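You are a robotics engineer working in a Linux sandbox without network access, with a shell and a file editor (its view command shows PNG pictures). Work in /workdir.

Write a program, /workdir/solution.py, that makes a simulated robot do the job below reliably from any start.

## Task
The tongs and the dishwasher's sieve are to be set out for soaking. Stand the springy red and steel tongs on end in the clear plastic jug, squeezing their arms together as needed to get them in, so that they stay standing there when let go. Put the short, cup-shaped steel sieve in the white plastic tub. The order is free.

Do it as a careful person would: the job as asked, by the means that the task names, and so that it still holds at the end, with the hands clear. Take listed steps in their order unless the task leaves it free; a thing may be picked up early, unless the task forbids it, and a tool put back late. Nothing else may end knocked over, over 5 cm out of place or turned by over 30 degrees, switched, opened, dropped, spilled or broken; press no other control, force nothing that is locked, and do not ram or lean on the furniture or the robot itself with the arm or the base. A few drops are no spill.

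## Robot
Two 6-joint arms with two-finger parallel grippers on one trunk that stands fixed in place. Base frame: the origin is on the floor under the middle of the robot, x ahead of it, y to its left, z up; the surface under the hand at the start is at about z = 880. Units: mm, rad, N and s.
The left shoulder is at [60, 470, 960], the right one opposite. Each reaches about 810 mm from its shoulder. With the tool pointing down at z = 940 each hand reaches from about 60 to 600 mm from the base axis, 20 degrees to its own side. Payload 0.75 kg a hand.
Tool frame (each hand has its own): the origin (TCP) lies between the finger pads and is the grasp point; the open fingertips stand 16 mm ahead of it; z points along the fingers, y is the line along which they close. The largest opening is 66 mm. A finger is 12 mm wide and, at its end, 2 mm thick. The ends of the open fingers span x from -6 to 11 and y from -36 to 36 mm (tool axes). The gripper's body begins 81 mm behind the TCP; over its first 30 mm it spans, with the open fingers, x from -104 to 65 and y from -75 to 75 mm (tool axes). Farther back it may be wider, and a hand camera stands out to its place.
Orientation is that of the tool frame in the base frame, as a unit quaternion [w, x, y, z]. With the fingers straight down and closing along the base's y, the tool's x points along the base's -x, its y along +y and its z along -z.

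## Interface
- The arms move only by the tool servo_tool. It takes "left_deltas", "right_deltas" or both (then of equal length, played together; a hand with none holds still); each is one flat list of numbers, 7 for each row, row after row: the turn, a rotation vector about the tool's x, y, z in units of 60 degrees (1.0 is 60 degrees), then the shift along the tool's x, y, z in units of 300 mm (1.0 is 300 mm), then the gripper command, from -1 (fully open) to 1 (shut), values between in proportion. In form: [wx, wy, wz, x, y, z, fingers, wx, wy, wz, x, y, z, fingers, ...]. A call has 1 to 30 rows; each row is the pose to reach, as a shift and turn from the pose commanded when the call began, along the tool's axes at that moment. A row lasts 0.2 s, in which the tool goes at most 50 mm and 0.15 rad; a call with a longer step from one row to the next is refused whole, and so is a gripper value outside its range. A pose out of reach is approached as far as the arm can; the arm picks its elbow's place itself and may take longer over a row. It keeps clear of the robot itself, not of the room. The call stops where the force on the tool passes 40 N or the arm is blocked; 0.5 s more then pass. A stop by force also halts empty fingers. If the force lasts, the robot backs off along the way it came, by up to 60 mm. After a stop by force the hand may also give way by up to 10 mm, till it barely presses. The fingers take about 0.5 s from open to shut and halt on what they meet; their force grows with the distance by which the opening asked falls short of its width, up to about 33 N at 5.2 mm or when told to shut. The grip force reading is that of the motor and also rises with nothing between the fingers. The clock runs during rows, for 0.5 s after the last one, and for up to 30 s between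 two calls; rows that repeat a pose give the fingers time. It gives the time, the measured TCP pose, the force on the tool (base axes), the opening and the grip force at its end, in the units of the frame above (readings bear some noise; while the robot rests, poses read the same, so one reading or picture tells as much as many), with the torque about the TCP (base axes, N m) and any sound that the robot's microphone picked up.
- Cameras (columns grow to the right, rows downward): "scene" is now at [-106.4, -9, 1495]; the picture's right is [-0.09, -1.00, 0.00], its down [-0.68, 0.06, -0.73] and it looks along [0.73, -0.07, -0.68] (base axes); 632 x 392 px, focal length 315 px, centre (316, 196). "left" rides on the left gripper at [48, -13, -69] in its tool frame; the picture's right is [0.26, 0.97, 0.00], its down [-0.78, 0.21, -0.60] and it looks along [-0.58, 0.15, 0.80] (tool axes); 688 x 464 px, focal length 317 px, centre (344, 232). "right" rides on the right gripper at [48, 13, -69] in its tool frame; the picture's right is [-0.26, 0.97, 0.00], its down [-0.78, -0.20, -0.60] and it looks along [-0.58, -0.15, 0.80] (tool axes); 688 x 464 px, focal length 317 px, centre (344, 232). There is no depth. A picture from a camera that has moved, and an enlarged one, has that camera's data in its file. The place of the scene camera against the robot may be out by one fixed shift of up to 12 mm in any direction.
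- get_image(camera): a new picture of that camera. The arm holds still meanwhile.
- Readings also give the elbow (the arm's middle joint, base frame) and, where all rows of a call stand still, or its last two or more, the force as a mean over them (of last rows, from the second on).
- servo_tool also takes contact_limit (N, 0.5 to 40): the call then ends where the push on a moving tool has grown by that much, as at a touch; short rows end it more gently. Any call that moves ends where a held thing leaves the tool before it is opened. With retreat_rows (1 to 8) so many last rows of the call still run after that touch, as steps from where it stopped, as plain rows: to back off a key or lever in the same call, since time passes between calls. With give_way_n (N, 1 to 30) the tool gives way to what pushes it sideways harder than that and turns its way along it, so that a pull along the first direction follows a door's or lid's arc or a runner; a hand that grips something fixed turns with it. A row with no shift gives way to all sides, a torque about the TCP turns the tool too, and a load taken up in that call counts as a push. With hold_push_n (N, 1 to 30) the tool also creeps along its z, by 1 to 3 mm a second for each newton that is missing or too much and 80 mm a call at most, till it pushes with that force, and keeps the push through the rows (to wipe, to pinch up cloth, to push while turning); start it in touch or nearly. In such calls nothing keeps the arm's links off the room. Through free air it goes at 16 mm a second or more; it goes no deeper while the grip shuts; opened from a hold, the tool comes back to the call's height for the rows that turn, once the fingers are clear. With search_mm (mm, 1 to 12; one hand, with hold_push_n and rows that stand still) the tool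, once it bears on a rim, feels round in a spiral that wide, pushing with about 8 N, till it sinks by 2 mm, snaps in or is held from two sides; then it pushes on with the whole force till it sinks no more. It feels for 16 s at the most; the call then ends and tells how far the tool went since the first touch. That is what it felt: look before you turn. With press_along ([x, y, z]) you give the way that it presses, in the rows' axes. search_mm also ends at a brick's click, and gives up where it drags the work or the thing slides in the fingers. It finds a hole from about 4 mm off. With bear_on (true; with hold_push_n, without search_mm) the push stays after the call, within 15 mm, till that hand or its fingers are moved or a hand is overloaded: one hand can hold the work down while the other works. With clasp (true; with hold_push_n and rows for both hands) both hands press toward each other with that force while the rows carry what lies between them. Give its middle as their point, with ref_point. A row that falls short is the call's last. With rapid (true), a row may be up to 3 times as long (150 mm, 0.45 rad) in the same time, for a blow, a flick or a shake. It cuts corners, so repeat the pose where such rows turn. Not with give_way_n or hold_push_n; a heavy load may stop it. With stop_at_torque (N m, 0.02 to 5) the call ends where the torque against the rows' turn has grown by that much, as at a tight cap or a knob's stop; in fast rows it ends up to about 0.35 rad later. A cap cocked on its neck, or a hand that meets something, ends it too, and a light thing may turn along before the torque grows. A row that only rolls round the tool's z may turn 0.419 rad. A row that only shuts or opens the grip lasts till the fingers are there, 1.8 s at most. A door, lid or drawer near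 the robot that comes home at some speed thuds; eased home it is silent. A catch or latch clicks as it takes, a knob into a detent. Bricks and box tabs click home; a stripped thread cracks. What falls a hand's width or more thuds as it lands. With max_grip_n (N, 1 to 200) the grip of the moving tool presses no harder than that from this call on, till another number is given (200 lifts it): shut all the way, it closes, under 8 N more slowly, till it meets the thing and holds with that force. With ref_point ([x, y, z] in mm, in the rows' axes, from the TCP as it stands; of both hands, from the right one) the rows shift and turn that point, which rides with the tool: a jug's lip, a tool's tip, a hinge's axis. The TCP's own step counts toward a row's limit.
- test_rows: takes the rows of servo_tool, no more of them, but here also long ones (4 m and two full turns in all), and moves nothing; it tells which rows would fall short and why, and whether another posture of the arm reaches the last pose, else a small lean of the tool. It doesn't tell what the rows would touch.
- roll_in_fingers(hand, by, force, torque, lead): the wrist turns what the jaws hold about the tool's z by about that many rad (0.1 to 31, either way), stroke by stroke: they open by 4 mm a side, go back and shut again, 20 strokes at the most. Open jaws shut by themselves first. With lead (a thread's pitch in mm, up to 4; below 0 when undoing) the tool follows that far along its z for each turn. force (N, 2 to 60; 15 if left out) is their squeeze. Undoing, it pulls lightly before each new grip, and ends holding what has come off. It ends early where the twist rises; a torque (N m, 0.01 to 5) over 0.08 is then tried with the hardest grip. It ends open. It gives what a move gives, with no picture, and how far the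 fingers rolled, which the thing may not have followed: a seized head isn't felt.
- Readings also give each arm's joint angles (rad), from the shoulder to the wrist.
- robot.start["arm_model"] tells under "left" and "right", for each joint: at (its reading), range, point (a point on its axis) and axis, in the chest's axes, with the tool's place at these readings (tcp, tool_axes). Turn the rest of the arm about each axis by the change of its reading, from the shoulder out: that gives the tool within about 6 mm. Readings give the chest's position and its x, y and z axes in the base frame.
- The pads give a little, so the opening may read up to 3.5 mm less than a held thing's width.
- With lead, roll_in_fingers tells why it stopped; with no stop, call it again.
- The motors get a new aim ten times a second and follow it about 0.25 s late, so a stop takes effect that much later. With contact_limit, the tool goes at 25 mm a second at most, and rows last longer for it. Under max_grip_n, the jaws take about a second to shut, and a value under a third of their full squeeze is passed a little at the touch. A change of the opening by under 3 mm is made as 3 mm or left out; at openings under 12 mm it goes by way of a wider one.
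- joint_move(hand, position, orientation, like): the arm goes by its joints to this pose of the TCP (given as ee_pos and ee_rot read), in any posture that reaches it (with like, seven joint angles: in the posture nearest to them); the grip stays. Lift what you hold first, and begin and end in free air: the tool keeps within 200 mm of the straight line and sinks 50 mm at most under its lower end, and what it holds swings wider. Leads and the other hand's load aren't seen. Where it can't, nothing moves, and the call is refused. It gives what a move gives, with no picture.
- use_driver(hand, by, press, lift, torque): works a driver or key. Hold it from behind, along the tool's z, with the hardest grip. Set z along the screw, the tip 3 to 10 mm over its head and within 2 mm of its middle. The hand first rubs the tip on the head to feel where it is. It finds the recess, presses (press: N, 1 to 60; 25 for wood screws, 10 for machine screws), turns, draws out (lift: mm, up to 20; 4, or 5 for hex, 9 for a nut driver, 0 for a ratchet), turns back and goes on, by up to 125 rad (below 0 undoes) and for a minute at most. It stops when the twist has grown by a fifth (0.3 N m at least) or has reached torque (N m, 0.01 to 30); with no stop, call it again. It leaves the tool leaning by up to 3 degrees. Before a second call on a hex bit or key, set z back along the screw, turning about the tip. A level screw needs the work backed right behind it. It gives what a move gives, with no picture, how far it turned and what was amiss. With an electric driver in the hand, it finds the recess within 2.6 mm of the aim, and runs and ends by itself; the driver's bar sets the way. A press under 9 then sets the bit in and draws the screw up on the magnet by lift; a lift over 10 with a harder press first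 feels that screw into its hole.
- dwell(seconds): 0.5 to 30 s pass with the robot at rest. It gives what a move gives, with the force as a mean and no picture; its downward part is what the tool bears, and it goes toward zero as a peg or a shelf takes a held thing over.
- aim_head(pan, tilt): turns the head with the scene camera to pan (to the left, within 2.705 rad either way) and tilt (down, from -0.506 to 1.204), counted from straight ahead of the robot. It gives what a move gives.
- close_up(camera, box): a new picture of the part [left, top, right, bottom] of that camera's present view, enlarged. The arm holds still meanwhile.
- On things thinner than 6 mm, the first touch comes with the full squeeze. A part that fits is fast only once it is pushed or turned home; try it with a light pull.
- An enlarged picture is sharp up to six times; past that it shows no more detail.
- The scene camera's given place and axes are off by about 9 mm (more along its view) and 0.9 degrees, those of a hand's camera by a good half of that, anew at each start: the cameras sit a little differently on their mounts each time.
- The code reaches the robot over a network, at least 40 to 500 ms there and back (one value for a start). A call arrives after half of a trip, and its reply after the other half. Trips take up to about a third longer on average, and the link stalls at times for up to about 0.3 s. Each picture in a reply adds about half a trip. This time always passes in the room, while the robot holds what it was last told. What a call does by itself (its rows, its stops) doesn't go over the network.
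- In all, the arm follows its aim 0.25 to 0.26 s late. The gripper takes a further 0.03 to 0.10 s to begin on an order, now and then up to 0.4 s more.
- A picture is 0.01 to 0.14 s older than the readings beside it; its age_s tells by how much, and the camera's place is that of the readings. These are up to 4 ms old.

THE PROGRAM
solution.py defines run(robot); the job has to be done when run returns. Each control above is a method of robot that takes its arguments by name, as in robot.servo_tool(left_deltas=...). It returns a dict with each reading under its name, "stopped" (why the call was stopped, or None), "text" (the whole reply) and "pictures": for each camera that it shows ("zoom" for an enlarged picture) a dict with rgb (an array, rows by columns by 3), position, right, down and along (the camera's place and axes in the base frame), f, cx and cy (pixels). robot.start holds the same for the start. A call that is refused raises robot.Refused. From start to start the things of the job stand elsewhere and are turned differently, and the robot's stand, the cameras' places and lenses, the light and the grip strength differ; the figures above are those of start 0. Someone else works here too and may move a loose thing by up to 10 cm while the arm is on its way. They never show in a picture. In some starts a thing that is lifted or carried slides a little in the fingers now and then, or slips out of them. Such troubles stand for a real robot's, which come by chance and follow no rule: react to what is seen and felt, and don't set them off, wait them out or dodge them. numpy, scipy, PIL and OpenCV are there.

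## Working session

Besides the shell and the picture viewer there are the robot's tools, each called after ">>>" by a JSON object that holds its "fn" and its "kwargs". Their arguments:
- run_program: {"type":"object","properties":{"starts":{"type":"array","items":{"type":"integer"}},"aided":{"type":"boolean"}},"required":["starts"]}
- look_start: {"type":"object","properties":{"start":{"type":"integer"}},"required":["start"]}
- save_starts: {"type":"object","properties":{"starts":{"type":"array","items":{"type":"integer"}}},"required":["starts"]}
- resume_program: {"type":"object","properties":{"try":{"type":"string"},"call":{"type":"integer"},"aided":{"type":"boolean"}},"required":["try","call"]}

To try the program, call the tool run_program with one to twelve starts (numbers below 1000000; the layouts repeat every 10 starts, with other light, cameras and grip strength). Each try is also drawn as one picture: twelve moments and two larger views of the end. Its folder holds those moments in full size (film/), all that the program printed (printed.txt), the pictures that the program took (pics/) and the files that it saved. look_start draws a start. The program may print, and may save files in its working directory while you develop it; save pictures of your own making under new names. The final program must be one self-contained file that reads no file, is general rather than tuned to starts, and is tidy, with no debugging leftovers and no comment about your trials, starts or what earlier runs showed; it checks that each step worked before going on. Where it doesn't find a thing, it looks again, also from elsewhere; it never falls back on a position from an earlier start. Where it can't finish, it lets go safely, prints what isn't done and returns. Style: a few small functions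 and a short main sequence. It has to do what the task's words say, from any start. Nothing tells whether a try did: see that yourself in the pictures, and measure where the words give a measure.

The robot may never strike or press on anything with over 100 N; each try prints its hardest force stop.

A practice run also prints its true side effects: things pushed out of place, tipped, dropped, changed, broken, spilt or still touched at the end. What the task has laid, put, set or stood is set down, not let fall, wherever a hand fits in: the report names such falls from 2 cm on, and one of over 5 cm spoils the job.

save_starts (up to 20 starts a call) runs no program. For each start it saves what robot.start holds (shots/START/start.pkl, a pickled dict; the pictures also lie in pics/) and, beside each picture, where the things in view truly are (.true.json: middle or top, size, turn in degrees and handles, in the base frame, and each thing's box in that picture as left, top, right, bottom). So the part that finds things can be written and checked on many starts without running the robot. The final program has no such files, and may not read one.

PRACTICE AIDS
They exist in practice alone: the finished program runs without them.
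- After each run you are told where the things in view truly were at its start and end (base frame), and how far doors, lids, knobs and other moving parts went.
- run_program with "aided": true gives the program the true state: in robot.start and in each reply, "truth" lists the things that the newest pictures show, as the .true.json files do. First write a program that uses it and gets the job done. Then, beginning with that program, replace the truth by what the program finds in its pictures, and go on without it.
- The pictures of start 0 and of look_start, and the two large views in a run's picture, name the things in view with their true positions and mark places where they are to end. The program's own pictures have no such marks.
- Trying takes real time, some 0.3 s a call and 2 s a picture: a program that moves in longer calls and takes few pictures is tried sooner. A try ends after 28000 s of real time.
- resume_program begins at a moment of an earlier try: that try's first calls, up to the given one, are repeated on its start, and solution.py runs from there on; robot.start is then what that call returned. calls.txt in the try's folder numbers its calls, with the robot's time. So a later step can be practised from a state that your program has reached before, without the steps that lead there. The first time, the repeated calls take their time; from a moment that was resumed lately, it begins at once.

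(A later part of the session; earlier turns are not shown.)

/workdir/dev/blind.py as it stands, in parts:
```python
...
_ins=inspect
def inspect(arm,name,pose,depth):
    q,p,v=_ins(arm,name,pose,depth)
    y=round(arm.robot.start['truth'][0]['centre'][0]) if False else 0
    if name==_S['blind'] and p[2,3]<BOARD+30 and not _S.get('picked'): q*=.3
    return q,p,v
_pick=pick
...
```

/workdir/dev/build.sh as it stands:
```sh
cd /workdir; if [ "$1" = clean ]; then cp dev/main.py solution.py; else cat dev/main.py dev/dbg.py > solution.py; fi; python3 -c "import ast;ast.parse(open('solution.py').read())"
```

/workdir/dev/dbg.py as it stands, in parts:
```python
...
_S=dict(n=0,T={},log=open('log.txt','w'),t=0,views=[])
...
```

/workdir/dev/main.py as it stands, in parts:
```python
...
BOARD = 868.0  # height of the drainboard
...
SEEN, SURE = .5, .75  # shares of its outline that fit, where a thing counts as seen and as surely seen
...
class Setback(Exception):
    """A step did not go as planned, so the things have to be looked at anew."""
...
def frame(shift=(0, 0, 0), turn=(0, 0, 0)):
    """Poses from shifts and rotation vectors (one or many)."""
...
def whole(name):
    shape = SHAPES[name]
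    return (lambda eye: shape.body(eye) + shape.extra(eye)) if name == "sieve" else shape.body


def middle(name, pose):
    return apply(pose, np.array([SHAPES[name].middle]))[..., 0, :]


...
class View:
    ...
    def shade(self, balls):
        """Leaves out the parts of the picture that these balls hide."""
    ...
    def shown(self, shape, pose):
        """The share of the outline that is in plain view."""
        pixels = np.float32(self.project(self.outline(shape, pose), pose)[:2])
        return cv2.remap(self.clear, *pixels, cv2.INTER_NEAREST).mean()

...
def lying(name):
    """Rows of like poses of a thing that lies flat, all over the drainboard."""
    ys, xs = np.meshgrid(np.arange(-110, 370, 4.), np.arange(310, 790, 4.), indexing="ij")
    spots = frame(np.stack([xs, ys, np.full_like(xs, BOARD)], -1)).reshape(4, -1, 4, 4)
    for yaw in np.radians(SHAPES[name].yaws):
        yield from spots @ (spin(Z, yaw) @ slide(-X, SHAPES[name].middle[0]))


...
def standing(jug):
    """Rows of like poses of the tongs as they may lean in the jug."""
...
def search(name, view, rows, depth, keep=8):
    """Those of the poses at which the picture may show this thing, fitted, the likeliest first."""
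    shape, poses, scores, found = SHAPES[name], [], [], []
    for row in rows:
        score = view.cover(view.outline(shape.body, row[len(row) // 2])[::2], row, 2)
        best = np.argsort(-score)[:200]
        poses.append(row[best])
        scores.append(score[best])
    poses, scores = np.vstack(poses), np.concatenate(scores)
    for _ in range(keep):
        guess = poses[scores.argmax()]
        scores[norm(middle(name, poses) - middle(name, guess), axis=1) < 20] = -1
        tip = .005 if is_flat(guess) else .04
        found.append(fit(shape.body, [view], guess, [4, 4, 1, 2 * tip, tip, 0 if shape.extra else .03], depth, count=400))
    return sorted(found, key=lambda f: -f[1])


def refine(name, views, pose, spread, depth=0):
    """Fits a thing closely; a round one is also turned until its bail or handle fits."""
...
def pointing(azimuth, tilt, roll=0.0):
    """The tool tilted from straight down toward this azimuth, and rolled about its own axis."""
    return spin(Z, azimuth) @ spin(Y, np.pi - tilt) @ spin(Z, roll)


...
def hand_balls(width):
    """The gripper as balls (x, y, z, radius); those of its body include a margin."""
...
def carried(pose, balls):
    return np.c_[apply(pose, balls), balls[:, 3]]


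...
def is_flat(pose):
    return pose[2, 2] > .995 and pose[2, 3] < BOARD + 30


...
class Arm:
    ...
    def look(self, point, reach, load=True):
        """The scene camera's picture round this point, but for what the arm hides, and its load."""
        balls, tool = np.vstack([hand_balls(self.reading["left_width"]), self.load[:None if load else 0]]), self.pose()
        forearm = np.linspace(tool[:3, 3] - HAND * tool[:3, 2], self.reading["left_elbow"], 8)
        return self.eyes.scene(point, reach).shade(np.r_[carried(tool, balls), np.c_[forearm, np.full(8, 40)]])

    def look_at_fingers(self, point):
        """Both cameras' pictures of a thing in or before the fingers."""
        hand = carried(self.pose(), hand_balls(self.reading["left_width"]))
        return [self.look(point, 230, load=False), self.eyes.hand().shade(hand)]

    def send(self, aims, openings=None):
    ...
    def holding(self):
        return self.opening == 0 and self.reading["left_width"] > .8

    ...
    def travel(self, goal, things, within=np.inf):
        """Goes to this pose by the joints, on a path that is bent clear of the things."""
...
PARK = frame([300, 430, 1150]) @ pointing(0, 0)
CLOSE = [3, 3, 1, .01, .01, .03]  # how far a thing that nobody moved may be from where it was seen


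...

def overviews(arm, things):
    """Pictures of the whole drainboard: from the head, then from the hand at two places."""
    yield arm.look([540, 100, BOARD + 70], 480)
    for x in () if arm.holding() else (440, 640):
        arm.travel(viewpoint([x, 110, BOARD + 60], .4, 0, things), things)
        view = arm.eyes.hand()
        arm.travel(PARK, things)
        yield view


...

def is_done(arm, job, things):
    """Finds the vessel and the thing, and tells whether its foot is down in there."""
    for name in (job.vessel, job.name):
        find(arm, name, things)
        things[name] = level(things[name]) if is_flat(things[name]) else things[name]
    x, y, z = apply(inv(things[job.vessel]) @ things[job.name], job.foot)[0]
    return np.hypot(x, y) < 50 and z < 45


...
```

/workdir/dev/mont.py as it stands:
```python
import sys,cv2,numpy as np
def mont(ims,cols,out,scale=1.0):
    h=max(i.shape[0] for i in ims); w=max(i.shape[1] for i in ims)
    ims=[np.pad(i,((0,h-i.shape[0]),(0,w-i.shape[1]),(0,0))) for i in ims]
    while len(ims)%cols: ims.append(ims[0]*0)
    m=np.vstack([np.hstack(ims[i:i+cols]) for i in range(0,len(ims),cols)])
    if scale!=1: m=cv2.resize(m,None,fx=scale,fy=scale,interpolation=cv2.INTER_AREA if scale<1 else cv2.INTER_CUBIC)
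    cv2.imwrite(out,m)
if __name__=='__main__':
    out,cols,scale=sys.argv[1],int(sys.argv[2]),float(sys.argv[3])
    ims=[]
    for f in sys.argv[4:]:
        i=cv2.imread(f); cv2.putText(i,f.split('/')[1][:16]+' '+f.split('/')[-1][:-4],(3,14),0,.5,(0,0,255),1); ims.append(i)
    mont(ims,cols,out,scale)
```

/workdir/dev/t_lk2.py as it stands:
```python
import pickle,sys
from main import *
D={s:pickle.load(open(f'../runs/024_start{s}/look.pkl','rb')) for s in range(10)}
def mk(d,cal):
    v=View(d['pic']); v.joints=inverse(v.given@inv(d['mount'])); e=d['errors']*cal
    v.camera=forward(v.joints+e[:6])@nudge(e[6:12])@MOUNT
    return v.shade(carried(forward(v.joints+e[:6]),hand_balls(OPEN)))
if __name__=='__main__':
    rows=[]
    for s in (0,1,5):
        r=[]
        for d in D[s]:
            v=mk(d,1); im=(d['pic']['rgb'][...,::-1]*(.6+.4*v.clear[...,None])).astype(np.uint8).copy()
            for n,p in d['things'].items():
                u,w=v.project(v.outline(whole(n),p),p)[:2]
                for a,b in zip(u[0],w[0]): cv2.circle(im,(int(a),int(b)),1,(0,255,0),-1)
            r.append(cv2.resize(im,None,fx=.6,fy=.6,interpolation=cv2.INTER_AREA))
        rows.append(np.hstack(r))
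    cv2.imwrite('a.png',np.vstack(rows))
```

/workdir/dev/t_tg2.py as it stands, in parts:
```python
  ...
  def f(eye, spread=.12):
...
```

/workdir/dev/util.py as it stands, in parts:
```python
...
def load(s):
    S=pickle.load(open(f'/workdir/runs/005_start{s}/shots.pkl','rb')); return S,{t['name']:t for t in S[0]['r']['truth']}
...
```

View /workdir/dev/a.png

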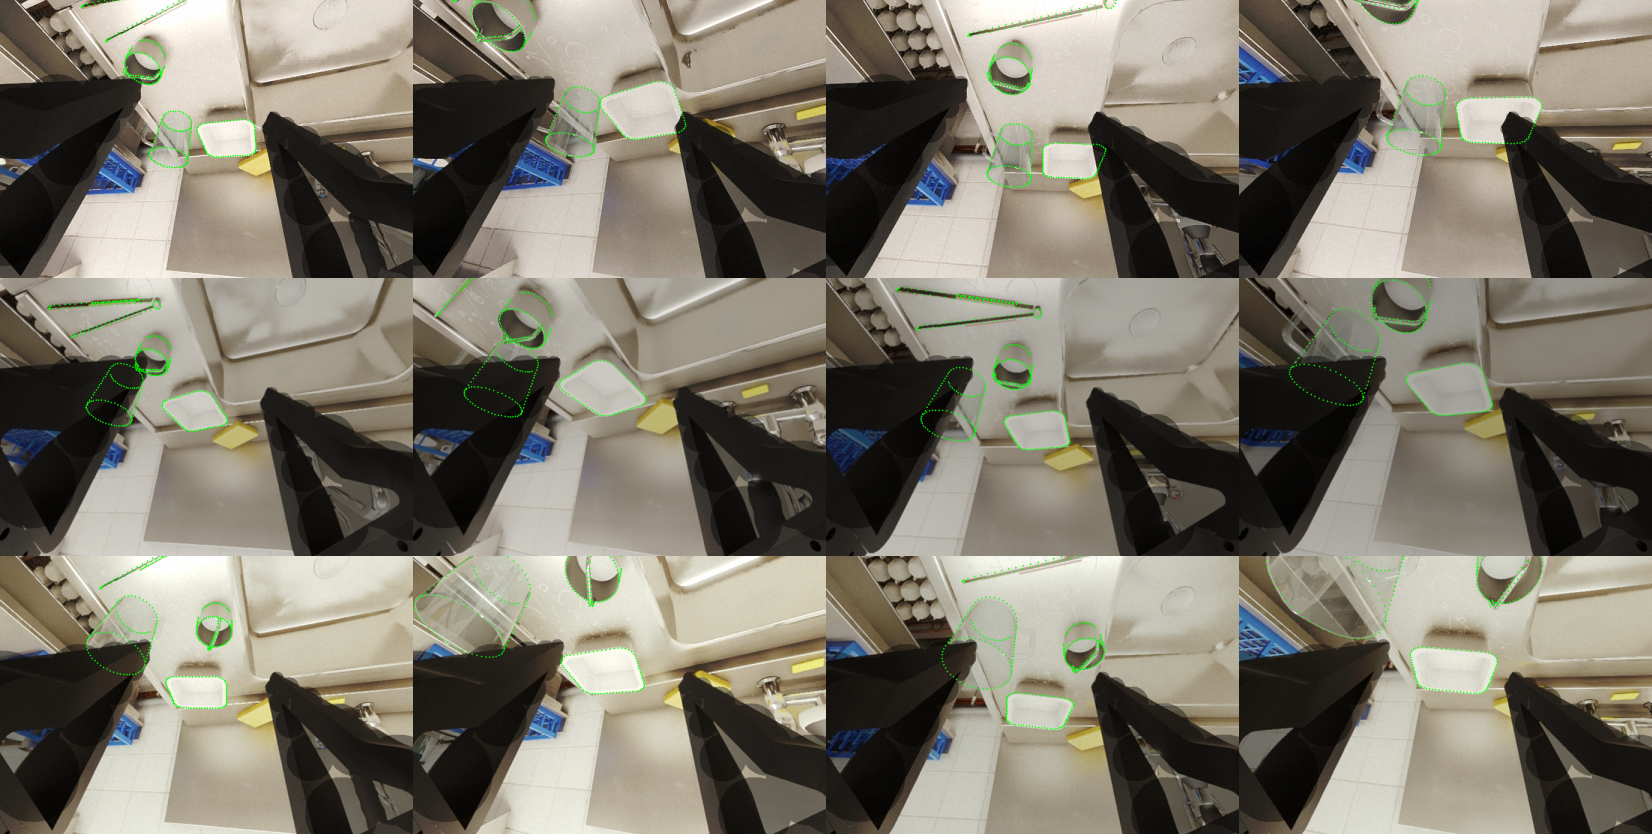

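```bash
cd /workdir/dev && cat > t_lk3.py <<'E'
from t_lk2 import *
out=[]
for s in range(int(sys.argv[1]),10,2):
    for k in (0,2,3):
        d=D[s][k]
        for n,p in d['things'].items():
            vc=mk(d,1); sh=vc.shown(whole(n),p)
            for cal in (0,1):
                v=mk(d,cal); ref=v.camera@inv(vc.camera)@p
                c=[]
                for pose,q in search(n,v,lying(n),2 if cal else 12)[:3]:
                    p2,q2=refine(n,[v],pose,[5,5,5,.05,.05,.03],10)
                    c.append((norm(middle(n,pose)-middle(n,ref)),q,norm(middle(n,p2)-middle(n,ref)),q2,v.shown(whole(n),p2),norm(middle(n,pose)-middle(n,p))))
                out.append((s,k,n,cal,sh,c))
pickle.dump(out,open(f'/tmp/lk{sys.argv[1]}.pkl','wb'))
E
export OMP_NUM_THREADS=1 OPENBLAS_NUM_THREADS=1; time (python3 t_lk3.py 0 & python3 t_lk3.py 1; wait); python3 - <<'E'
import pickle,numpy as np
O=sum([pickle.load(open(f'/tmp/lk{i}.pkl','rb')) for i in (0,1)],[])
for n in ('sieve','tub','jug','tongs'):
  for cal in (0,1):
    R=[o for o in O if o[2]==n and o[3]==cal]; vis=[o for o in R if o[4]>.8]
    T=[max([c for c in o[5] if c[0]<50],key=lambda c:c[3],default=(0,0,0,0,0,0)) for o in vis]
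    F=np.array([c for o in R for c in o[5] if c[0]>=50])
    T=np.array(T)
    print(n,cal,len(vis),'true q',np.percentile(T[:,1],[0,10,25,50]).round(2),'q2',np.percentile(T[:,3],[0,10,25,50]).round(2),'err',np.percentile(T[:,5],[50,100]).round(),'| false q',np.percentile(F[:,1],[50,90,100]).round(2),'q2',np.percentile(F[:,3],[50,90,100]).round(2),'q2*shown',np.percentile(F[:,3]*F[:,4],[90,100]).round(2))
E
```

```text
sieve 0 20 true q [0.67 0.79 0.79 0.83] q2 [0.67 0.78 0.8  0.82] err [26. 49.] | false q [0.53 0.68 0.79] q2 [0.5  0.63 0.65] q2*shown [0.6  0.65]
sieve 1 20 true q [0.51 0.59 0.76 0.8 ] q2 [0.76 0.77 0.81 0.85] err [ 3. 22.] | false q [0.47 0.63 0.78] q2 [0.47 0.6  0.65] q2*shown [0.6  0.65]
tub 0 29 true q [0.65 0.71 0.78 0.89] q2 [0.78 0.93 0.98 0.99] err [26. 60.] | false q [0.76 0.9  0.92] q2 [0.85 0.92 0.98] q2*shown [0.84 0.98]
tub 1 29 true q [0.93 0.97 0.98 0.99] q2 [0.92 0.97 0.98 0.99] err [3. 9.] | false q [0.67 0.84 0.89] q2 [0.71 0.87 0.9 ] q2*shown [0.66 0.67]
jug 0 11 true q [0.   0.   0.27 0.6 ] q2 [0.   0.   0.42 0.66] err [19. 49.] | false q [0.39 0.57 0.66] q2 [0.43 0.63 0.84] q2*shown [0.48 0.8 ]
jug 1 11 true q [0.   0.34 0.48 0.69] q2 [0.   0.34 0.56 0.69] err [ 3. 47.] | false q [0.37 0.51 0.82] q2 [0.43 0.55 0.84] q2*shown [0.49 0.84]
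tongs 0 5 true q [0.58 0.59 0.6  0.65] q2 [0.57 0.65 0.77 0.84] err [24. 44.] | false q [0.42 0.47 0.54] q2 [0.42 0.51 0.55] q2*shown [0.47 0.53]
tongs 1 5 true q [0.56 0.56 0.57 0.62] q2 [0.57 0.65 0.77 0.81] err [ 8. 21.] | false q [0.41 0.48 0.52] q2 [0.42 0.5  0.54] q2*shown [0.47 0.54]
real	4m19.732s
user	8m23.665s
sys	0m6.664s
```

```bash
cd /workdir && python3 - <<'E'
s=open('dev/main.py').read()
a=s.index('def overviews'); b=s.index('def is_done')
s=s[:a]+'''def look_from(arm, lookout, things):
    arm.travel(lookout, things)
    return arm.look_by_hand()


def overviews(arm, things):
    """Pictures of the whole drainboard: first from the head, then from the hand at two places."""
    yield [arm.look([540, 100, BOARD + 70], 480)]
    if not arm.holding():
        views = [look_from(arm, lookout, things) for lookout in LOOKOUTS]
        arm.travel(PARK, things)
        yield views


def inspect(arm, name, pose, depth, view=None):
    """How well the thing fits near this pose in a hand camera's picture, or else in a new close-up from the head."""
    by_hand = view is not None and view.joints is not None
    view = view if by_hand else arm.look(middle(name, pose), 240 if name == "tongs" else 200)
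    pose, quality = refine(name, [view], pose, CLOSE if is_flat(pose) else [3, 3, 3, .08, .03, .03], depth)
    return Sighting(quality * (view.shown(whole(name), pose) if by_hand else 1), pose, view)


def find(arm, name, things, depth=2):
    """Looks where the thing was and, if in doubt, everywhere; notes its pose and gives the picture."""
    def belief(sighting):
        unmoved = name in things and norm(middle(name, sighting.pose) - middle(name, things[name])) < 40
        return sighting.quality + .15 * unmoved

    found = [inspect(arm, name, things[name], depth)] if name in things else []
    for views in [[]] if found and found[0].quality > SURE else overviews(arm, things):
        for view in views:
            rows = chain(lying(name), standing(things["jug"]) if name == "tongs" else ())
            found += [inspect(arm, name, pose, depth, view) for pose in search(name, view, rows, depth)[:3]]
        best = max(found, key=belief)
        if belief(best) > .6:
            things[name] = best.pose
            return best.view
    raise Setback(f"no sight of the {name}")


'''+s[b:]
s=s.replace('''CLOSE = [3, 3, 1, .01, .01, .03]  # how far a thing that nobody moved may be from where it was seen
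''','''LOOKOUTS = [frame([290, 250, 1200]) @ pointing(-.65, .2), frame([400, 190, 1160]) @ pointing(-.75, .35)]
CLOSE = [3, 3, 1, .01, .01, .03]  # how far a thing that nobody moved may be from where it was seen
Sighting = namedtuple("Sighting", "quality pose view")
''')
s=s.replace('''    return sorted(found, key=lambda f: -f[1])
''','''    return [pose for pose, _ in sorted(found, key=lambda f: -f[1])]
''')
s=s.replace('''    def look_at_fingers(self, point):
        """Both cameras' pictures of a thing in or before the fingers."""
        hand = carried(self.pose(), hand_balls(self.reading["left_width"]))
        return [self.look(point, 230, load=False), self.eyes.hand().shade(hand)]
''','''    def look_by_hand(self):
        return self.eyes.hand().shade(carried(self.pose(), hand_balls(self.reading["left_width"])))

    def look_at_fingers(self, point):
        """Both cameras' pictures of a thing in or before the fingers."""
        return [self.look(point, 230, load=False), self.look_by_hand()]
''')
open('dev/main.py','w').write(s)
t=open('dev/blind.py').read()
t=t.replace("def inspect(arm,name,pose,depth):\n    q,p,v=_ins(arm,name,pose,depth)\n    y=round(arm.robot.start['truth'][0]['centre'][0]) if False else 0\n","def inspect(arm,name,pose,depth,view=None):\n    q,p,v=_ins(arm,name,pose,depth,view)\n")
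t=t.replace("if name==_S['blind'] and","if v.joints is None and name==_S['blind'] and").replace("return q,p,v","return Sighting(q,p,v)")
open('dev/blind.py','w').write(t)
E
cat dev/blind.py; sh dev/build.sh && cat dev/blind.py >> solution.py
```

```text
# ---- test harness: the head camera misses one thing while it lies on the drainboard
_ins=inspect
def inspect(arm,name,pose,depth,view=None):
    q,p,v=_ins(arm,name,pose,depth,view)
    if v.joints is None and name==_S['blind'] and p[2,3]<BOARD+30 and not _S.get('picked'): q*=.3
    return Sighting(q,p,v)
_pick=pick
def pick(arm,job,things):
    _pick(arm,job,things)
    if job.name==_S['blind'] or job.vessel==_S['blind']: _S['picked']=True
_run2=run
def run(robot):
    j=[t for t in robot.start['truth'] if t['name']=='dosing jug'][0]['centre'][0]
    _S['blind']='sieve' if j<500 else 'tongs' if j<550 else 'jug' if j<600 else 'tub'
    print('blind',_S['blind']); _run2(robot)
```

>>> {"fn": "run_program", "kwargs": {"starts": [4,5,7,6,0], "aided": true}}

```text
start 4: the program ran to its end; ended at 266 s after 137 calls; force stops 0; side effects: none; picture: runs/025_start4/film.png
truly, at the start (base frame, mm): serving tongs middle [336.0, 100.0, 877.0], turned -90.0 degrees; dosing jug middle [451.0, 48.0, 938.0], turned 174.0 degrees; tank sieve middle [477.0, 196.0, 912.0], turned -89.0 degrees; food tub middle [648.0, 115.0, 900.0], turned 114.0 degrees; tongs' arm middle [370.0, 100.0, 876.0], turned to -0.0 degrees (shut 0.0, open 15.0)
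truly, at the end (base frame, mm): serving tongs middle [455.0, 71.0, 989.0], turned -39.0 degrees; dosing jug middle [452.0, 47.0, 938.0], turned 174.0 degrees; tank sieve middle [647.0, 117.0, 916.0], turned -65.0 degrees; food tub middle [648.0, 115.0, 900.0], turned 114.0 degrees; tongs' arm middle [434.0, 46.0, 989.0], turned to 0.2 degrees (shut 0.0, open 15.0); spray gun middle [745.0, 447.0, 1162.0], turned to 0.0 degrees (shut -35.0, open 35.0); spray gun trigger middle [745.0, 477.0, 1181.0], turned to -0.0 degrees (shut 0.0, open 7.0); swivel spout middle [746.0, 530.0, 1167.0], turned to 0.0 degrees (shut -50.0, open 4.0)
truly, parts that move: tongs' arm turns from 0 (shut) to 15 (open) degrees: -0 at the start, -0 to 15 on the way, 0.2 at the end; spray gun turns from -35 (shut) to 35 (open) degrees: 0 at the start, 0 to 0 on the way, 0 at the end; spray gun trigger turns from 0 (shut) to 7 (open) degrees: -0 at the start, -0 to -0 on the way, -0 at the end; cold tap head turns from 0 (shut) to 90 (open) degrees: 0 at the start, 0 to 0 on the way, 0 at the end; swivel spout turns from -50 (shut) to 4 (open) degrees: 0 at the start, 0 to 0 on the way, 0 at the end
blind sieve

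start 5: the program ran to its end; ended at 247 s after 129 calls; force stops 0; side effects: none; picture: runs/025_start5/film.png
truly, at the start (base frame, mm): serving tongs middle [336.0, 150.0, 877.0], turned -90.0 degrees; dosing jug middle [462.0, 79.0, 938.0], turned 94.0 degrees; tank sieve middle [512.0, 243.0, 912.0], turned -32.0 degrees; food tub middle [713.0, 138.0, 900.0], turned 78.0 degrees; tongs' arm middle [370.0, 150.0, 876.0], turned to -0.0 degrees (shut 0.0, open 15.0); fork drawer middle [396.0, -557.0, 737.0], slid to 0.0 (shut 0.0, open 368.0)
truly, at the end (base frame, mm): serving tongs middle [445.0, 84.0, 989.0], turned -31.0 degrees; dosing jug middle [462.0, 79.0, 938.0], turned 94.0 degrees; tank sieve middle [706.0, 144.0, 916.0], turned -30.0 degrees; food tub middle [713.0, 138.0, 900.0], turned 78.0 degrees; tongs' arm middle [427.0, 56.0, 989.0], turned to 0.2 degrees (shut 0.0, open 15.0); spray gun middle [745.0, 497.0, 1162.0], turned to 0.0 degrees (shut -35.0, open 35.0); fork drawer middle [396.0, -557.0, 737.0], slid to 0.0 (shut 0.0, open 368.0); spray gun trigger middle [745.0, 527.0, 1181.0], turned to -0.0 degrees (shut 0.0, open 7.0)
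truly, parts that move: tongs' arm turns from 0 (shut) to 15 (open) degrees: -0 at the start, -0 to 15 on the way, 0.2 at the end; fork drawer slides from 0 (shut) to 368 (open) mm: 0 at the start, 0 to 0 on the way, 0 at the end; spray gun turns from -35 (shut) to 35 (open) degrees: 0 at the start, 0 to 0 on the way, 0 at the end; swivel spout turns from -50 (shut) to 4 (open) degrees: 0 at the start, 0 to 0 on the way, 0 at the end; cold tap head turns from 0 (shut) to 90 (open) degrees: 0 at the start, 0 to 0 on the way, 0 at the end; spray hose turns from -40 (shut) to 40 (open) degrees: 0 at the start, 0 to 0 on the way, 0 at the end; spray gun trigger turns from 0 (shut) to 7 (open) degrees: -0 at the start, -0 to -0 on the way, -0 at the end
blind sieve

start 7: the program ran to its end; ended at 353 s after 155 calls; force stops 0; side effects: none; picture: runs/025_start7/film.png
truly, at the start (base frame, mm): serving tongs middle [404.0, 198.0, 877.0], turned -92.0 degrees; dosing jug middle [539.0, 58.0, 938.0], turned 170.0 degrees; tank sieve middle [511.0, 215.0, 912.0], turned 64.0 degrees; food tub middle [719.0, 186.0, 900.0], turned 178.0 degrees; tongs' arm middle [438.0, 198.0, 876.0], turned to -0.0 degrees (shut 0.0, open 15.0); fork drawer middle [396.0, -557.0, 737.0], slid to 0.0 (shut 0.0, open 368.0)
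truly, at the end (base frame, mm): serving tongs middle [556.0, 84.0, 989.0], turned -59.0 degrees; dosing jug middle [539.0, 58.0, 938.0], turned 170.0 degrees; tank sieve middle [714.0, 186.0, 916.0], turned 110.0 degrees; food tub middle [719.0, 186.0, 900.0], turned 178.0 degrees; fork drawer middle [396.0, -557.0, 737.0], slid to 0.0 (shut 0.0, open 368.0); spray gun middle [745.0, 497.0, 1162.0], turned to 0.0 degrees (shut -35.0, open 35.0)
truly, parts that move: tongs' arm turns from 0 (shut) to 15 (open) degrees: -0 at the start, -0 to 15 on the way, 0.7 at the end; fork drawer slides from 0 (shut) to 368 (open) mm: 0 at the start, 0 to 0 on the way, 0 at the end; spray gun turns from -35 (shut) to 35 (open) degrees: 0 at the start, 0 to 0 on the way, 0 at the end; spout valve turns from 0 (shut) to 90 (open) degrees: 90 at the start, 90 to 90 on the way, 90 at the end; spray hose turns from -40 (shut) to 40 (open) degrees: 0 at the start, 0 to 0 on the way, 0 at the end; cold tap head turns from 0 (shut) to 90 (open) degrees: 0 at the start, 0 to 0 on the way, 0 at the end
blind tongs
the hand camera does not find the sieve where expected

start 6: the program ran to its end; ended at 262 s after 160 calls; force stops 0; side effects: none; picture: runs/025_start6/film.png
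truly, at the start (base frame, mm): serving tongs middle [336.0, 50.0, 877.0], turned -90.0 degrees; dosing jug middle [560.0, -54.0, 938.0], turned -90.0 degrees; tank sieve middle [427.0, 21.0, 912.0], turned 53.0 degrees; food tub middle [667.0, 119.0, 900.0], turned -13.0 degrees; swivel spout middle [746.0, 480.0, 1167.0], turned to 0.0 degrees (shut -50.0, open 4.0); spray gun trigger middle [745.0, 427.0, 1181.0], turned to -0.0 degrees (shut 0.0, open 7.0)
truly, at the end (base frame, mm): serving tongs middle [560.0, -2.0, 989.0], turned -68.0 degrees; dosing jug middle [560.0, -54.0, 938.0], turned -90.0 degrees; tank sieve middle [664.0, 120.0, 916.0], turned 106.0 degrees; food tub middle [667.0, 119.0, 900.0], turned -13.0 degrees; spray gun trigger middle [745.0, 427.0, 1181.0], turned to -0.0 degrees (shut 0.0, open 7.0); spray gun middle [745.0, 397.0, 1162.0], turned to 0.0 degrees (shut -35.0, open 35.0)
truly, parts that move: swivel spout turns from -50 (shut) to 4 (open) degrees: 0 at the start, 0 to 0 on the way, 0 at the end; spray gun trigger turns from 0 (shut) to 7 (open) degrees: -0 at the start, -0 to -0 on the way, -0 at the end; spray gun turns from -35 (shut) to 35 (open) degrees: 0 at the start, 0 to 0 on the way, 0 at the end; tongs' arm turns from 0 (shut) to 15 (open) degrees: -0 at the start, -0 to 15 on the way, -0 at the end; cold tap head turns from 0 (shut) to 90 (open) degrees: 0 at the start, 0 to 0 on the way, 0 at the end; spout valve turns from 0 (shut) to 90 (open) degrees: 90 at the start, 90 to 90 on the way, 90 at the end; hot tap head turns from 0 (shut) to 90 (open) degrees: 0 at the start, 0 to 0 on the way, 0 at the end; spray hose turns from -40 (shut) to 40 (open) degrees: 0 at the start, 0 to 0 on the way, 0 at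 the end
blind jug
the hand camera does not find the sieve where expected

start 0: the program ran to its end; ended at 266 s after 173 calls; force stops 0; side effects: none; picture: runs/025_start0/film.png
truly, at the start (base frame, mm): serving tongs middle [336.0, 150.0, 877.0], turned -90.0 degrees; dosing jug middle [654.0, 56.0, 938.0], turned -144.0 degrees; tank sieve middle [441.0, 100.0, 912.0], turned 70.0 degrees; food tub middle [719.0, 227.0, 900.0], turned 177.0 degrees; tongs' arm middle [370.0, 150.0, 876.0], turned to -0.0 degrees (shut 0.0, open 15.0); fork drawer middle [396.0, -557.0, 737.0], slid to 0.0 (shut 0.0, open 368.0)
truly, at the end (base frame, mm): serving tongs middle [650.0, 95.0, 989.0], turned -29.0 degrees; dosing jug middle [654.0, 56.0, 938.0], turned -144.0 degrees; tank sieve middle [722.0, 229.0, 916.0], turned 117.0 degrees; food tub middle [719.0, 227.0, 900.0], turned 177.0 degrees; fork drawer middle [396.0, -557.0, 737.0], slid to 0.0 (shut 0.0, open 368.0)
truly, parts that move: tongs' arm turns from 0 (shut) to 15 (open) degrees: -0 at the start, -0 to 15 on the way, -0 at the end; fork drawer slides from 0 (shut) to 368 (open) mm: 0 at the start, 0 to 0 on the way, 0 at the end; spray gun turns from -35 (shut) to 35 (open) degrees: 0 at the start, 0 to 0 on the way, 0 at the end; swivel spout turns from -50 (shut) to 4 (open) degrees: 0 at the start, 0 to 0 on the way, 0 at the end; cold tap head turns from 0 (shut) to 90 (open) degrees: 0 at the start, 0 to 0 on the way, 0 at the end; hot tap head turns from 0 (shut) to 90 (open) degrees: 0 at the start, 0 to 0 on the way, 0 at the end
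blind tub
the tub has moved
the tub has moved
```

```bash
cd /workdir && for r in 025_start7 025_start6 022_start284 022_start254; do echo == $r; grep -n "truth tank sieve\| pick q\|adjust" runs/$r/log.txt | cut -c1-190 | head -12; done; echo; grep "confirm_tub\|truth food" runs/025_start0/log.txt | cut -c1-120 | tail -22
```

```text
== 025_start7
3:[0]    truth tank sieve [511.0, 215.0, 912.0] 64.0 0 [868.0, 957.0]
27:[34] adjust [ 0.   0.3  0.4 -0.2  0.  -0.3] [-0.  -0.1  0.8] [-0.1  0.9  2.9] {'tongs': 128}
29:[50] adjust [ 1.6 -0.1 -0.1 -3.9  1.1 -1.3] [6.6 1.5 3.4] [-2.7 -2.3  5.4] {'sieve': 111, 'tub': 75, 'jug': 63, 'fingers': 68}
31:[54] adjust [ 0.4  0.5 -0.8 -2.9  0.8 -3.1] [6.6 1.4 3.4] [-2.  -6.9  8. ] {'sieve': 77, 'tub': 54, 'jug': 90, 'fingers': 67}
33:[62] adjust [ 0.3  0.8 -1.1 -3.2  0.8 -3. ] [6.6 1.5 3.3] [-2.  -8.4  9.9] {'tub': 70, 'fingers': 68}
35:[82] adjust [ 0.4  0.1 -0.1 -3.3  0.4 -2.8] [6.6 1.5 3.3] [-3.8 -7.8  8.7] {'sieve': 57, 'tub': 75, 'fingers': 67}
54:[136]    truth tank sieve [582.0, 216.0, 912.0] 59.0 0 [868.0, 957.0]
56:[136] fit#32 pick q=0.12  moved [-3.9  3.  -0.7] turn [ 0.  -0.  -1.3] at [505.8 225.3 867.3]
79:[189] fit#49 pick q=0.77  moved [ 1.9  0.7 -0.5] turn [0.2 0.  0.6] at [583.1 225.  867.5]
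87:[203]    truth tank sieve [581.0, 216.0, 984.0] 60.0 1 [939.0, 1029.0]
91:[212]    truth tank sieve [705.0, 190.0, 1004.0] 110.0 8 [952.0, 1057.0]
96:[218]    truth tank sieve [710.0, 189.0, 966.0] 110.0 7 [915.0, 1017.0]
== 025_start6
3:[0]    truth tank sieve [427.0, 21.0, 912.0] 53.0 0 [868.0, 957.0]
27:[16] adjust [ 0.1  0.7  0.8 -1.6 -0.5 -2.1] [ 0.  -0.2  2.2] [-0.4  6.6  7.7] {'tongs': 125}
29:[30] adjust [ 0.4 -0.2  0.3 -2.   0.4 -6.1] [2.7 5.6 7.7] [-13.1   6.6   8.9] {'sieve': 116, 'tub': 42, 'tongs': 59, 'fingers': 64}
31:[33] adjust [ 1.   0.7 -1.1 -2.1  1.7 -5.3] [2.6 5.7 7.6] [-7.   7.6  4.7] {'sieve': 43, 'tub': 55, 'jug': 76, 'fingers': 67}
33:[40] adjust [ 1.   1.  -1.5 -2.5  1.6 -5.3] [2.7 5.7 7.6] [-8.1  7.2  6.4] {'sieve': 90, 'tub': 75, 'fingers': 70}
35:[60] adjust [ 1.   0.9 -1.2 -2.4  1.5 -5.3] [2.7 5.7 7.6] [-9.2  7.4  6.7] {'tub': 76, 'fingers': 63}
54:[95]    truth tank sieve [502.0, 69.0, 912.0] 53.0 0 [868.0, 957.0]
56:[95] fit#32 pick q=0.02  moved [ 0.4 -1.8  0.2] turn [ 0.  -0.  -0.4] at [422.2  18.1 868.2]
79:[130] fit#49 pick q=0.80  moved [ 0.2 -0.5 -1.4] turn [-0.1  0.1 -0.1] at [497.3  66.3 866.6]
87:[142]    truth tank sieve [504.0, 71.0, 985.0] 53.0 1 [939.0, 1030.0]
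91:[149]    truth tank sieve [658.0, 124.0, 1005.0] 106.0 7 [953.0, 1056.0]
96:[154]    truth tank sieve [662.0, 120.0, 971.0] 106.0 6 [920.0, 1021.0]
== 022_start284
3:[0]    truth tank sieve [477.0, 196.0, 912.0] -89.0 0 [868.0, 957.0]
18:[5] adjust [0. 0. 0. 0. 0. 0.] [0. 0. 0.] [ 0.1 -4.8 -9.1] {'tongs': 117}
20:[23] adjust [ 0.2  1.3 -1.9 -3.7  3.1 -1.6] [-4.4  2.1 -4.4] [ -6.8  -0.4 -13.1] {'sieve': 104, 'tub': 74, 'tongs': 49, 'fingers': 72}
22:[27] adjust [ 1.  -0.7  0.6 -3.6  2.9 -0.1] [-4.3  2.  -4.4] [ -1.7   6.4 -21.6] {'sieve': 110, 'jug': 67, 'fingers': 62}
24:[34] adjust [ 0.9 -0.8  1.  -3.8  2.2 -0.3] [-4.3  2.1 -4.6] [ -3.6   5.7 -21. ] {'tub': 68, 'fingers': 71}
26:[54] adjust [ 0.9 -0.7  0.9 -3.7  2.2 -0.4] [-4.3  2.1 -4.6] [ -3.6   5.2 -20.6] {'sieve': 91, 'tub': 67, 'fingers': 68}
33:[79]    truth tank sieve [420.0, 153.0, 912.0] -91.0 0 [868.0, 957.0]
35:[79] fit#17 pick q=0.03  moved [ 0.1  5.5 -0.4] turn [0.  0.  0.3] at [467.1 209.2 867.6]
46:[101] fit#25 pick q=0.79  moved [ 0.1 -2.4 -1.2] turn [ 0.1 -0.1 -0.2] at [409.  158.8 866.8]
54:[112]    truth tank sieve [420.0, 138.0, 987.0] -88.0 24 [930.0, 1045.0]
58:[120]    truth tank sieve [630.0, 130.0, 1010.0] -50.0 23 [951.0, 1070.0]
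63:[124]    truth tank sieve [636.0, 127.0, 974.0] -50.0 21 [914.0, 1035.0]
== 022_start254
3:[0]    truth tank sieve [477.0, 196.0, 912.0] -89.0 0 [868.0, 957.0]
18:[6] adjust [0. 0. 0. 0. 0. 0.] [0. 0. 0.] [-1.1  6.4 11. ] {'tongs': 124}
20:[26] adjust [ 2.7  0.  -0.5 -4.7  3.9  1.5] [ 0.  -3.   4.7] [-7.5  1.2 16.5] {'sieve': 117, 'tub': 74, 'tongs': 113, 'fingers': 70}
22:[30] adjust [ 1.5 -1.4  1.  -3.7  3.7  0. ] [-0.1 -3.1  4.7] [-11.3   2.   14.9] {'sieve': 112, 'tub': 57, 'jug': 86, 'fingers': 66}
24:[38] adjust [ 1.3 -0.9  0.9 -3.9  2.5 -0. ] [ 0.1 -3.   4.5] [-8.1 -1.5 18.3] {'tub': 65, 'fingers': 70}
26:[57] adjust [ 1.  -0.7  0.9 -3.7  2.3 -0.5] [-0.  -3.   4.6] [-9.  -3.3 19.8] {'sieve': 78, 'tub': 70, 'fingers': 65}
33:[85]    truth tank sieve [420.0, 183.0, 912.0] -84.0 0 [868.0, 957.0]
35:[85] fit#17 pick q=-0.00  moved [-2.5 -2.6  1. ] turn [ 0.1 -0.   0.2] at [463.1 200.  869. ]
46:[110] fit#25 pick q=0.78  moved [-0.1 -1.9 -1.4] turn [0.  0.2 1.5] at [408.4 187.7 866.6]
54:[123]    truth tank sieve [419.0, 182.0, 991.0] -84.0 0 [946.0, 1036.0]
58:[131]    truth tank sieve [638.0, 123.0, 1009.0] -56.0 8 [956.0, 1061.0]
63:[136]    truth tank sieve [639.0, 121.0, 967.0] -56.0 4 [918.0, 1015.0]

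[78] fit#20 confirm_tub q=0.98 moved [-2.5 -1.1  1.9] at [724.5 225.5 871.3]
[78] fit#21 confirm_tub q=0.60 moved [-4.5  0.2  1.4] at [ 384.2 -112.8  868.8]
[78] fit#22 confirm_tub q=0.59 moved [ 1.1 -0.9  0.4] at [722.4 207.5 867.6]
[90] fit#23 confirm_tub q=0.67 moved [ 1.5 -1.4  0.1] at [722.2 186.  868.4]
[90] fit#24 confirm_tub q=0.58 moved [ 0.4  0.2 -0.4] at [727.7 172.2 867. ]
[90] fit#25 confirm_tub q=0.57 moved [ 0.7 -0.2 -0.6] at [619.1 -75.  865.6]
[90] fit#26 confirm_tub q=0.97 moved [-0.4 -0.   0.3] at [725.3 230.  869. ]
[90] fit#27 confirm_tub q=0.58 moved [ 0.3 -0.4 -0.2] at [584.1 -46.  868.4]
[90] fit#28 confirm_tub q=0.55 moved [ 1.5 -0.5 -0. ] at [598.4 -71.2 869.4]
[121] fit#44 confirm_tub q=0.16 moved [-0.2  2.5 -0. ] at [727.5 174.7 868. ]
[121] fit#45 confirm_tub q=0.61 moved [-4.3  0.1  1.2] at [ 384.4 -112.9  868.6]
[121] fit#46 confirm_tub q=0.50 moved [-1.5  0.2  1.1] at [ 545.7 -100.4  869.1]
[121] fit#47 confirm_tub q=0.47 moved [ 1.2 -0.1  0.1] at [537.4 -96.8 869. ]
[137] fit#52 confirm_tub q=0.58 moved [ 0.2 -0.2  0.4] at [ 384.6 -113.1  869. ]
[137] fit#53 confirm_tub q=0.97 moved [-1.6 -0.7  0.2] at [731.  227.4 867.3]
[137] fit#54 confirm_tub q=0.99 moved [ 0.2 -0.4 -0.2] at [728.  226.6 869.1]
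[137] fit#55 confirm_tub q=0.90 moved [-0.8  0.9 -0.2] at [398.1 359.5 867.7]
[152] fit#60 confirm_tub q=0.96 moved [-2.8 -1.2  1.6] at [725.2 225.5 870.8]
[156] fit#63 confirm_tub q=0.97 moved [ 0.3 -0.1 -0.3] at [725.6 225.3 870.4]
[161] fit#66 confirm_tub q=0.98 moved [ 0.3 -0.  -0.1] at [725.9 225.3 870.4]
[179] fit#67 confirm_tub q=0.98 moved [-1.3  0.3  0.9] at [724.6 225.6 871.3]
[179] fit#75 confirm_tub q=0.98 moved [ 0.2 -0.1  3.1] at [724.8 225.6 871.1]
```

```bash
cd /workdir && python3 dev/mont.py dev/a.png 2 1 runs/025_start0/o54_*.jpg runs/025_start0/o55_*.jpg; grep -n "fit#4[4-9]\|fit#5\|travel\|straight" runs/025_start0/log.txt | cut -c1-150 | sed -n 22,44p
```

```text
76:[121] fit#46 confirm_tub q=0.50 moved [-1.5  0.2  1.1] at [ 545.7 -100.4  869.1]
77:[121] fit#47 confirm_tub q=0.47 moved [ 1.2 -0.1  0.1] at [537.4 -96.8 869. ]
78:[126] straight calls 76-76 miss [ 0.2 -1.   0.5] 0.1deg at [ 713.3  181.8 1046. ] w 4.7 gf 33.8 F [-16.4, 6.2, -0.7]
79:[126] fit#48 check_hold q=0.67 seen ev [0.2, 0.15] prior [0.19, 0.17]
83:[137] travel calls 79-80 miss [-1.8  1.2 -4.3] 0.9deg at [ 381.5 -111.5 1033.8] w 2.5 gf 32.9 F [-6.6, 8.5, -0.4]
84:[137] fit#50 check_hold q=0.62 seen ev [0.21, 0.14] prior [0.22, -0.01]
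86:[137] fit#52 confirm_tub q=0.58 moved [ 0.2 -0.2  0.4] at [ 384.6 -113.1  869. ]
87:[137] fit#53 confirm_tub q=0.97 moved [-1.6 -0.7  0.2] at [731.  227.4 867.3]
88:[137] fit#54 confirm_tub q=0.99 moved [ 0.2 -0.4 -0.2] at [728.  226.6 869.1]
89:[137] fit#55 confirm_tub q=0.90 moved [-0.8  0.9 -0.2] at [398.1 359.5 867.7]
90:[142] straight calls 88-88 miss [-0.7 -0.3 -1.7] 0.2deg at [ 380.9 -111.8 1032.1] w 2.5 gf 32.8 F [0.2, 2.7, 2.8]
91:[142] fit#56 check_hold q=0.72 seen ev [0.38, 0.1] prior [0.21, 0.14]
95:[152] travel calls 91-92 miss [-1.  -0.7 -1.2] 0.4deg at [ 720.6  229.2 1039.5] w 2.2 gf 33.0 F [-21.6, 4.1, -2.6]
96:[152] fit#58 check_hold q=0.66 seen ev [0.31, 0.06] prior [0.24, 0.05]
100:[156] straight calls 96-96 miss [-0.1 -0.4 -1. ] 0.4deg at [ 724.3  230.  1000.3] w 2.2 gf 32.8 F [3.2, 0.0, 5.2]
105:[161] straight calls 100-100 miss [-1.8 -1.  -2. ] 0.7deg at [726.  226.9 968.3] w 2.2 gf 33.8 F [-25.7, 6.5, -1.2]
110:[164] straight calls 104-104 miss [-0.2 -1.2  3. ] 0.3deg at [729.3 226.4 954.2] w 2.2 gf 33.2 F [-25.2, 6.1, 1.2]
113:[171] straight calls 107-107 miss [ 0.3 -0.4 -4.4] 0.6deg at [ 679.8  271.7 1036.6] w 28.1 gf 0.1 F [23.5, -5.3, -0.4]
114:[179] travel calls 108-109 miss [-0.4  1.7  0.7] 0.5deg at [ 299.6  431.7 1150.7] w 65.9 gf 0.1 F [10.0, -2.7, 6.2]
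124:[190] travel calls 120-120 miss [-0.6 -1.2 -1.8] 0.2deg at [359.5 232.3 962.6] w 65.9 gf 0.1 F [1.8, -0.7, 6.4]
126:[193] straight calls 122-122 miss [ 0.4 -0.1  0.2] 0.5deg at [358.6 216.5 918. ] w 54.0 gf 0.1 F [1.2, 0.1, 6.4]
129:[198] straight calls 125-128 miss [-1.3  0.9 -0.5] 0.6deg at [356.9 208.  888.8] w 54.0 gf 0.1 F [9.8, -6.5, -3.9]
136:[206] straight calls 133-133 miss [ 2.2  2.5 -2.9] 0.9deg at [359.1 211.6 997.7] w 16.2 gf 27.0 F [2.0, -0.6, -10.3]
```

View /workdir/dev/a.png

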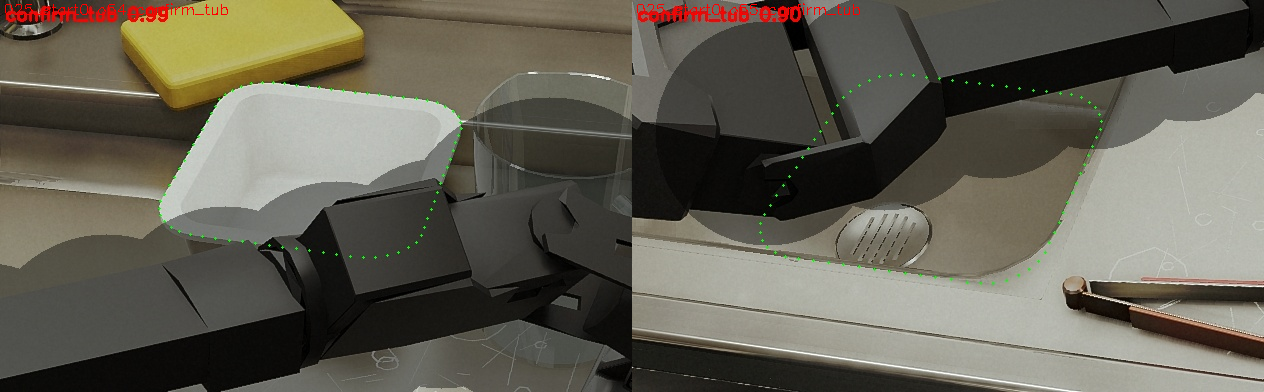

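```bash
cd /workdir && python3 - <<'E'
s=open('dev/main.py').read()
old='''        unmoved = name in things and norm(middle(name, sighting.pose) - middle(name, things[name])) < 40
        return sighting.quality + .15 * unmoved
'''
new='''        if name not in things:
            return sighting.quality
        way = norm(middle(name, sighting.pose) - middle(name, things[name]))
        return sighting.quality + .15 * (way < 40) - .33 * (way > 135 and name in ("tub", "jug"))  # nobody moves them far
'''
assert old in s; s=s.replace(old,new); open('dev/main.py','w').write(s)
E
awk 'length>120{print FILENAME":"NR": "length}' dev/main.py; python3 -m pyflakes dev/main.py 2>&1 | head; python3 - <<'E'
import re,ast
s=open('/workdir/dev/main.py').read(); t=ast.parse(s)
names=[n.name for n in ast.walk(t) if isinstance(n,(ast.FunctionDef,ast.ClassDef))]+[x.id for n in t.body if isinstance(n,ast.Assign) for g in n.targets for x in ast.walk(g) if isinstance(x,ast.Name)]
print([n for n in names if len(re.findall(r'\b'+n+r'\b',s))<2])
print(sorted([(n.end_lineno-n.lineno+1,n.name) for n in ast.walk(t) if isinstance(n,ast.FunctionDef)])[-10:])
E
```

```text
dev/main.py:110: 122
dev/main.py:157: 123
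dev/main.py:310: 122
dev/main.py:440: 129
dev/main.py:452: 124
dev/main.py:481: 122
dev/main.py:669: 123
dev/main.py:725: 122
dev/main.py:755: 129
dev/main.py:811: 129
python3.13: No module named pyflakes
['run']
[(15, 'search'), (16, 'follow'), (16, 'lower'), (16, 'pick'), (18, 'find'), (18, 'transfer'), (18, 'travel'), (19, 'adjust'), (22, 'fit'), (29, 'plan')]
```

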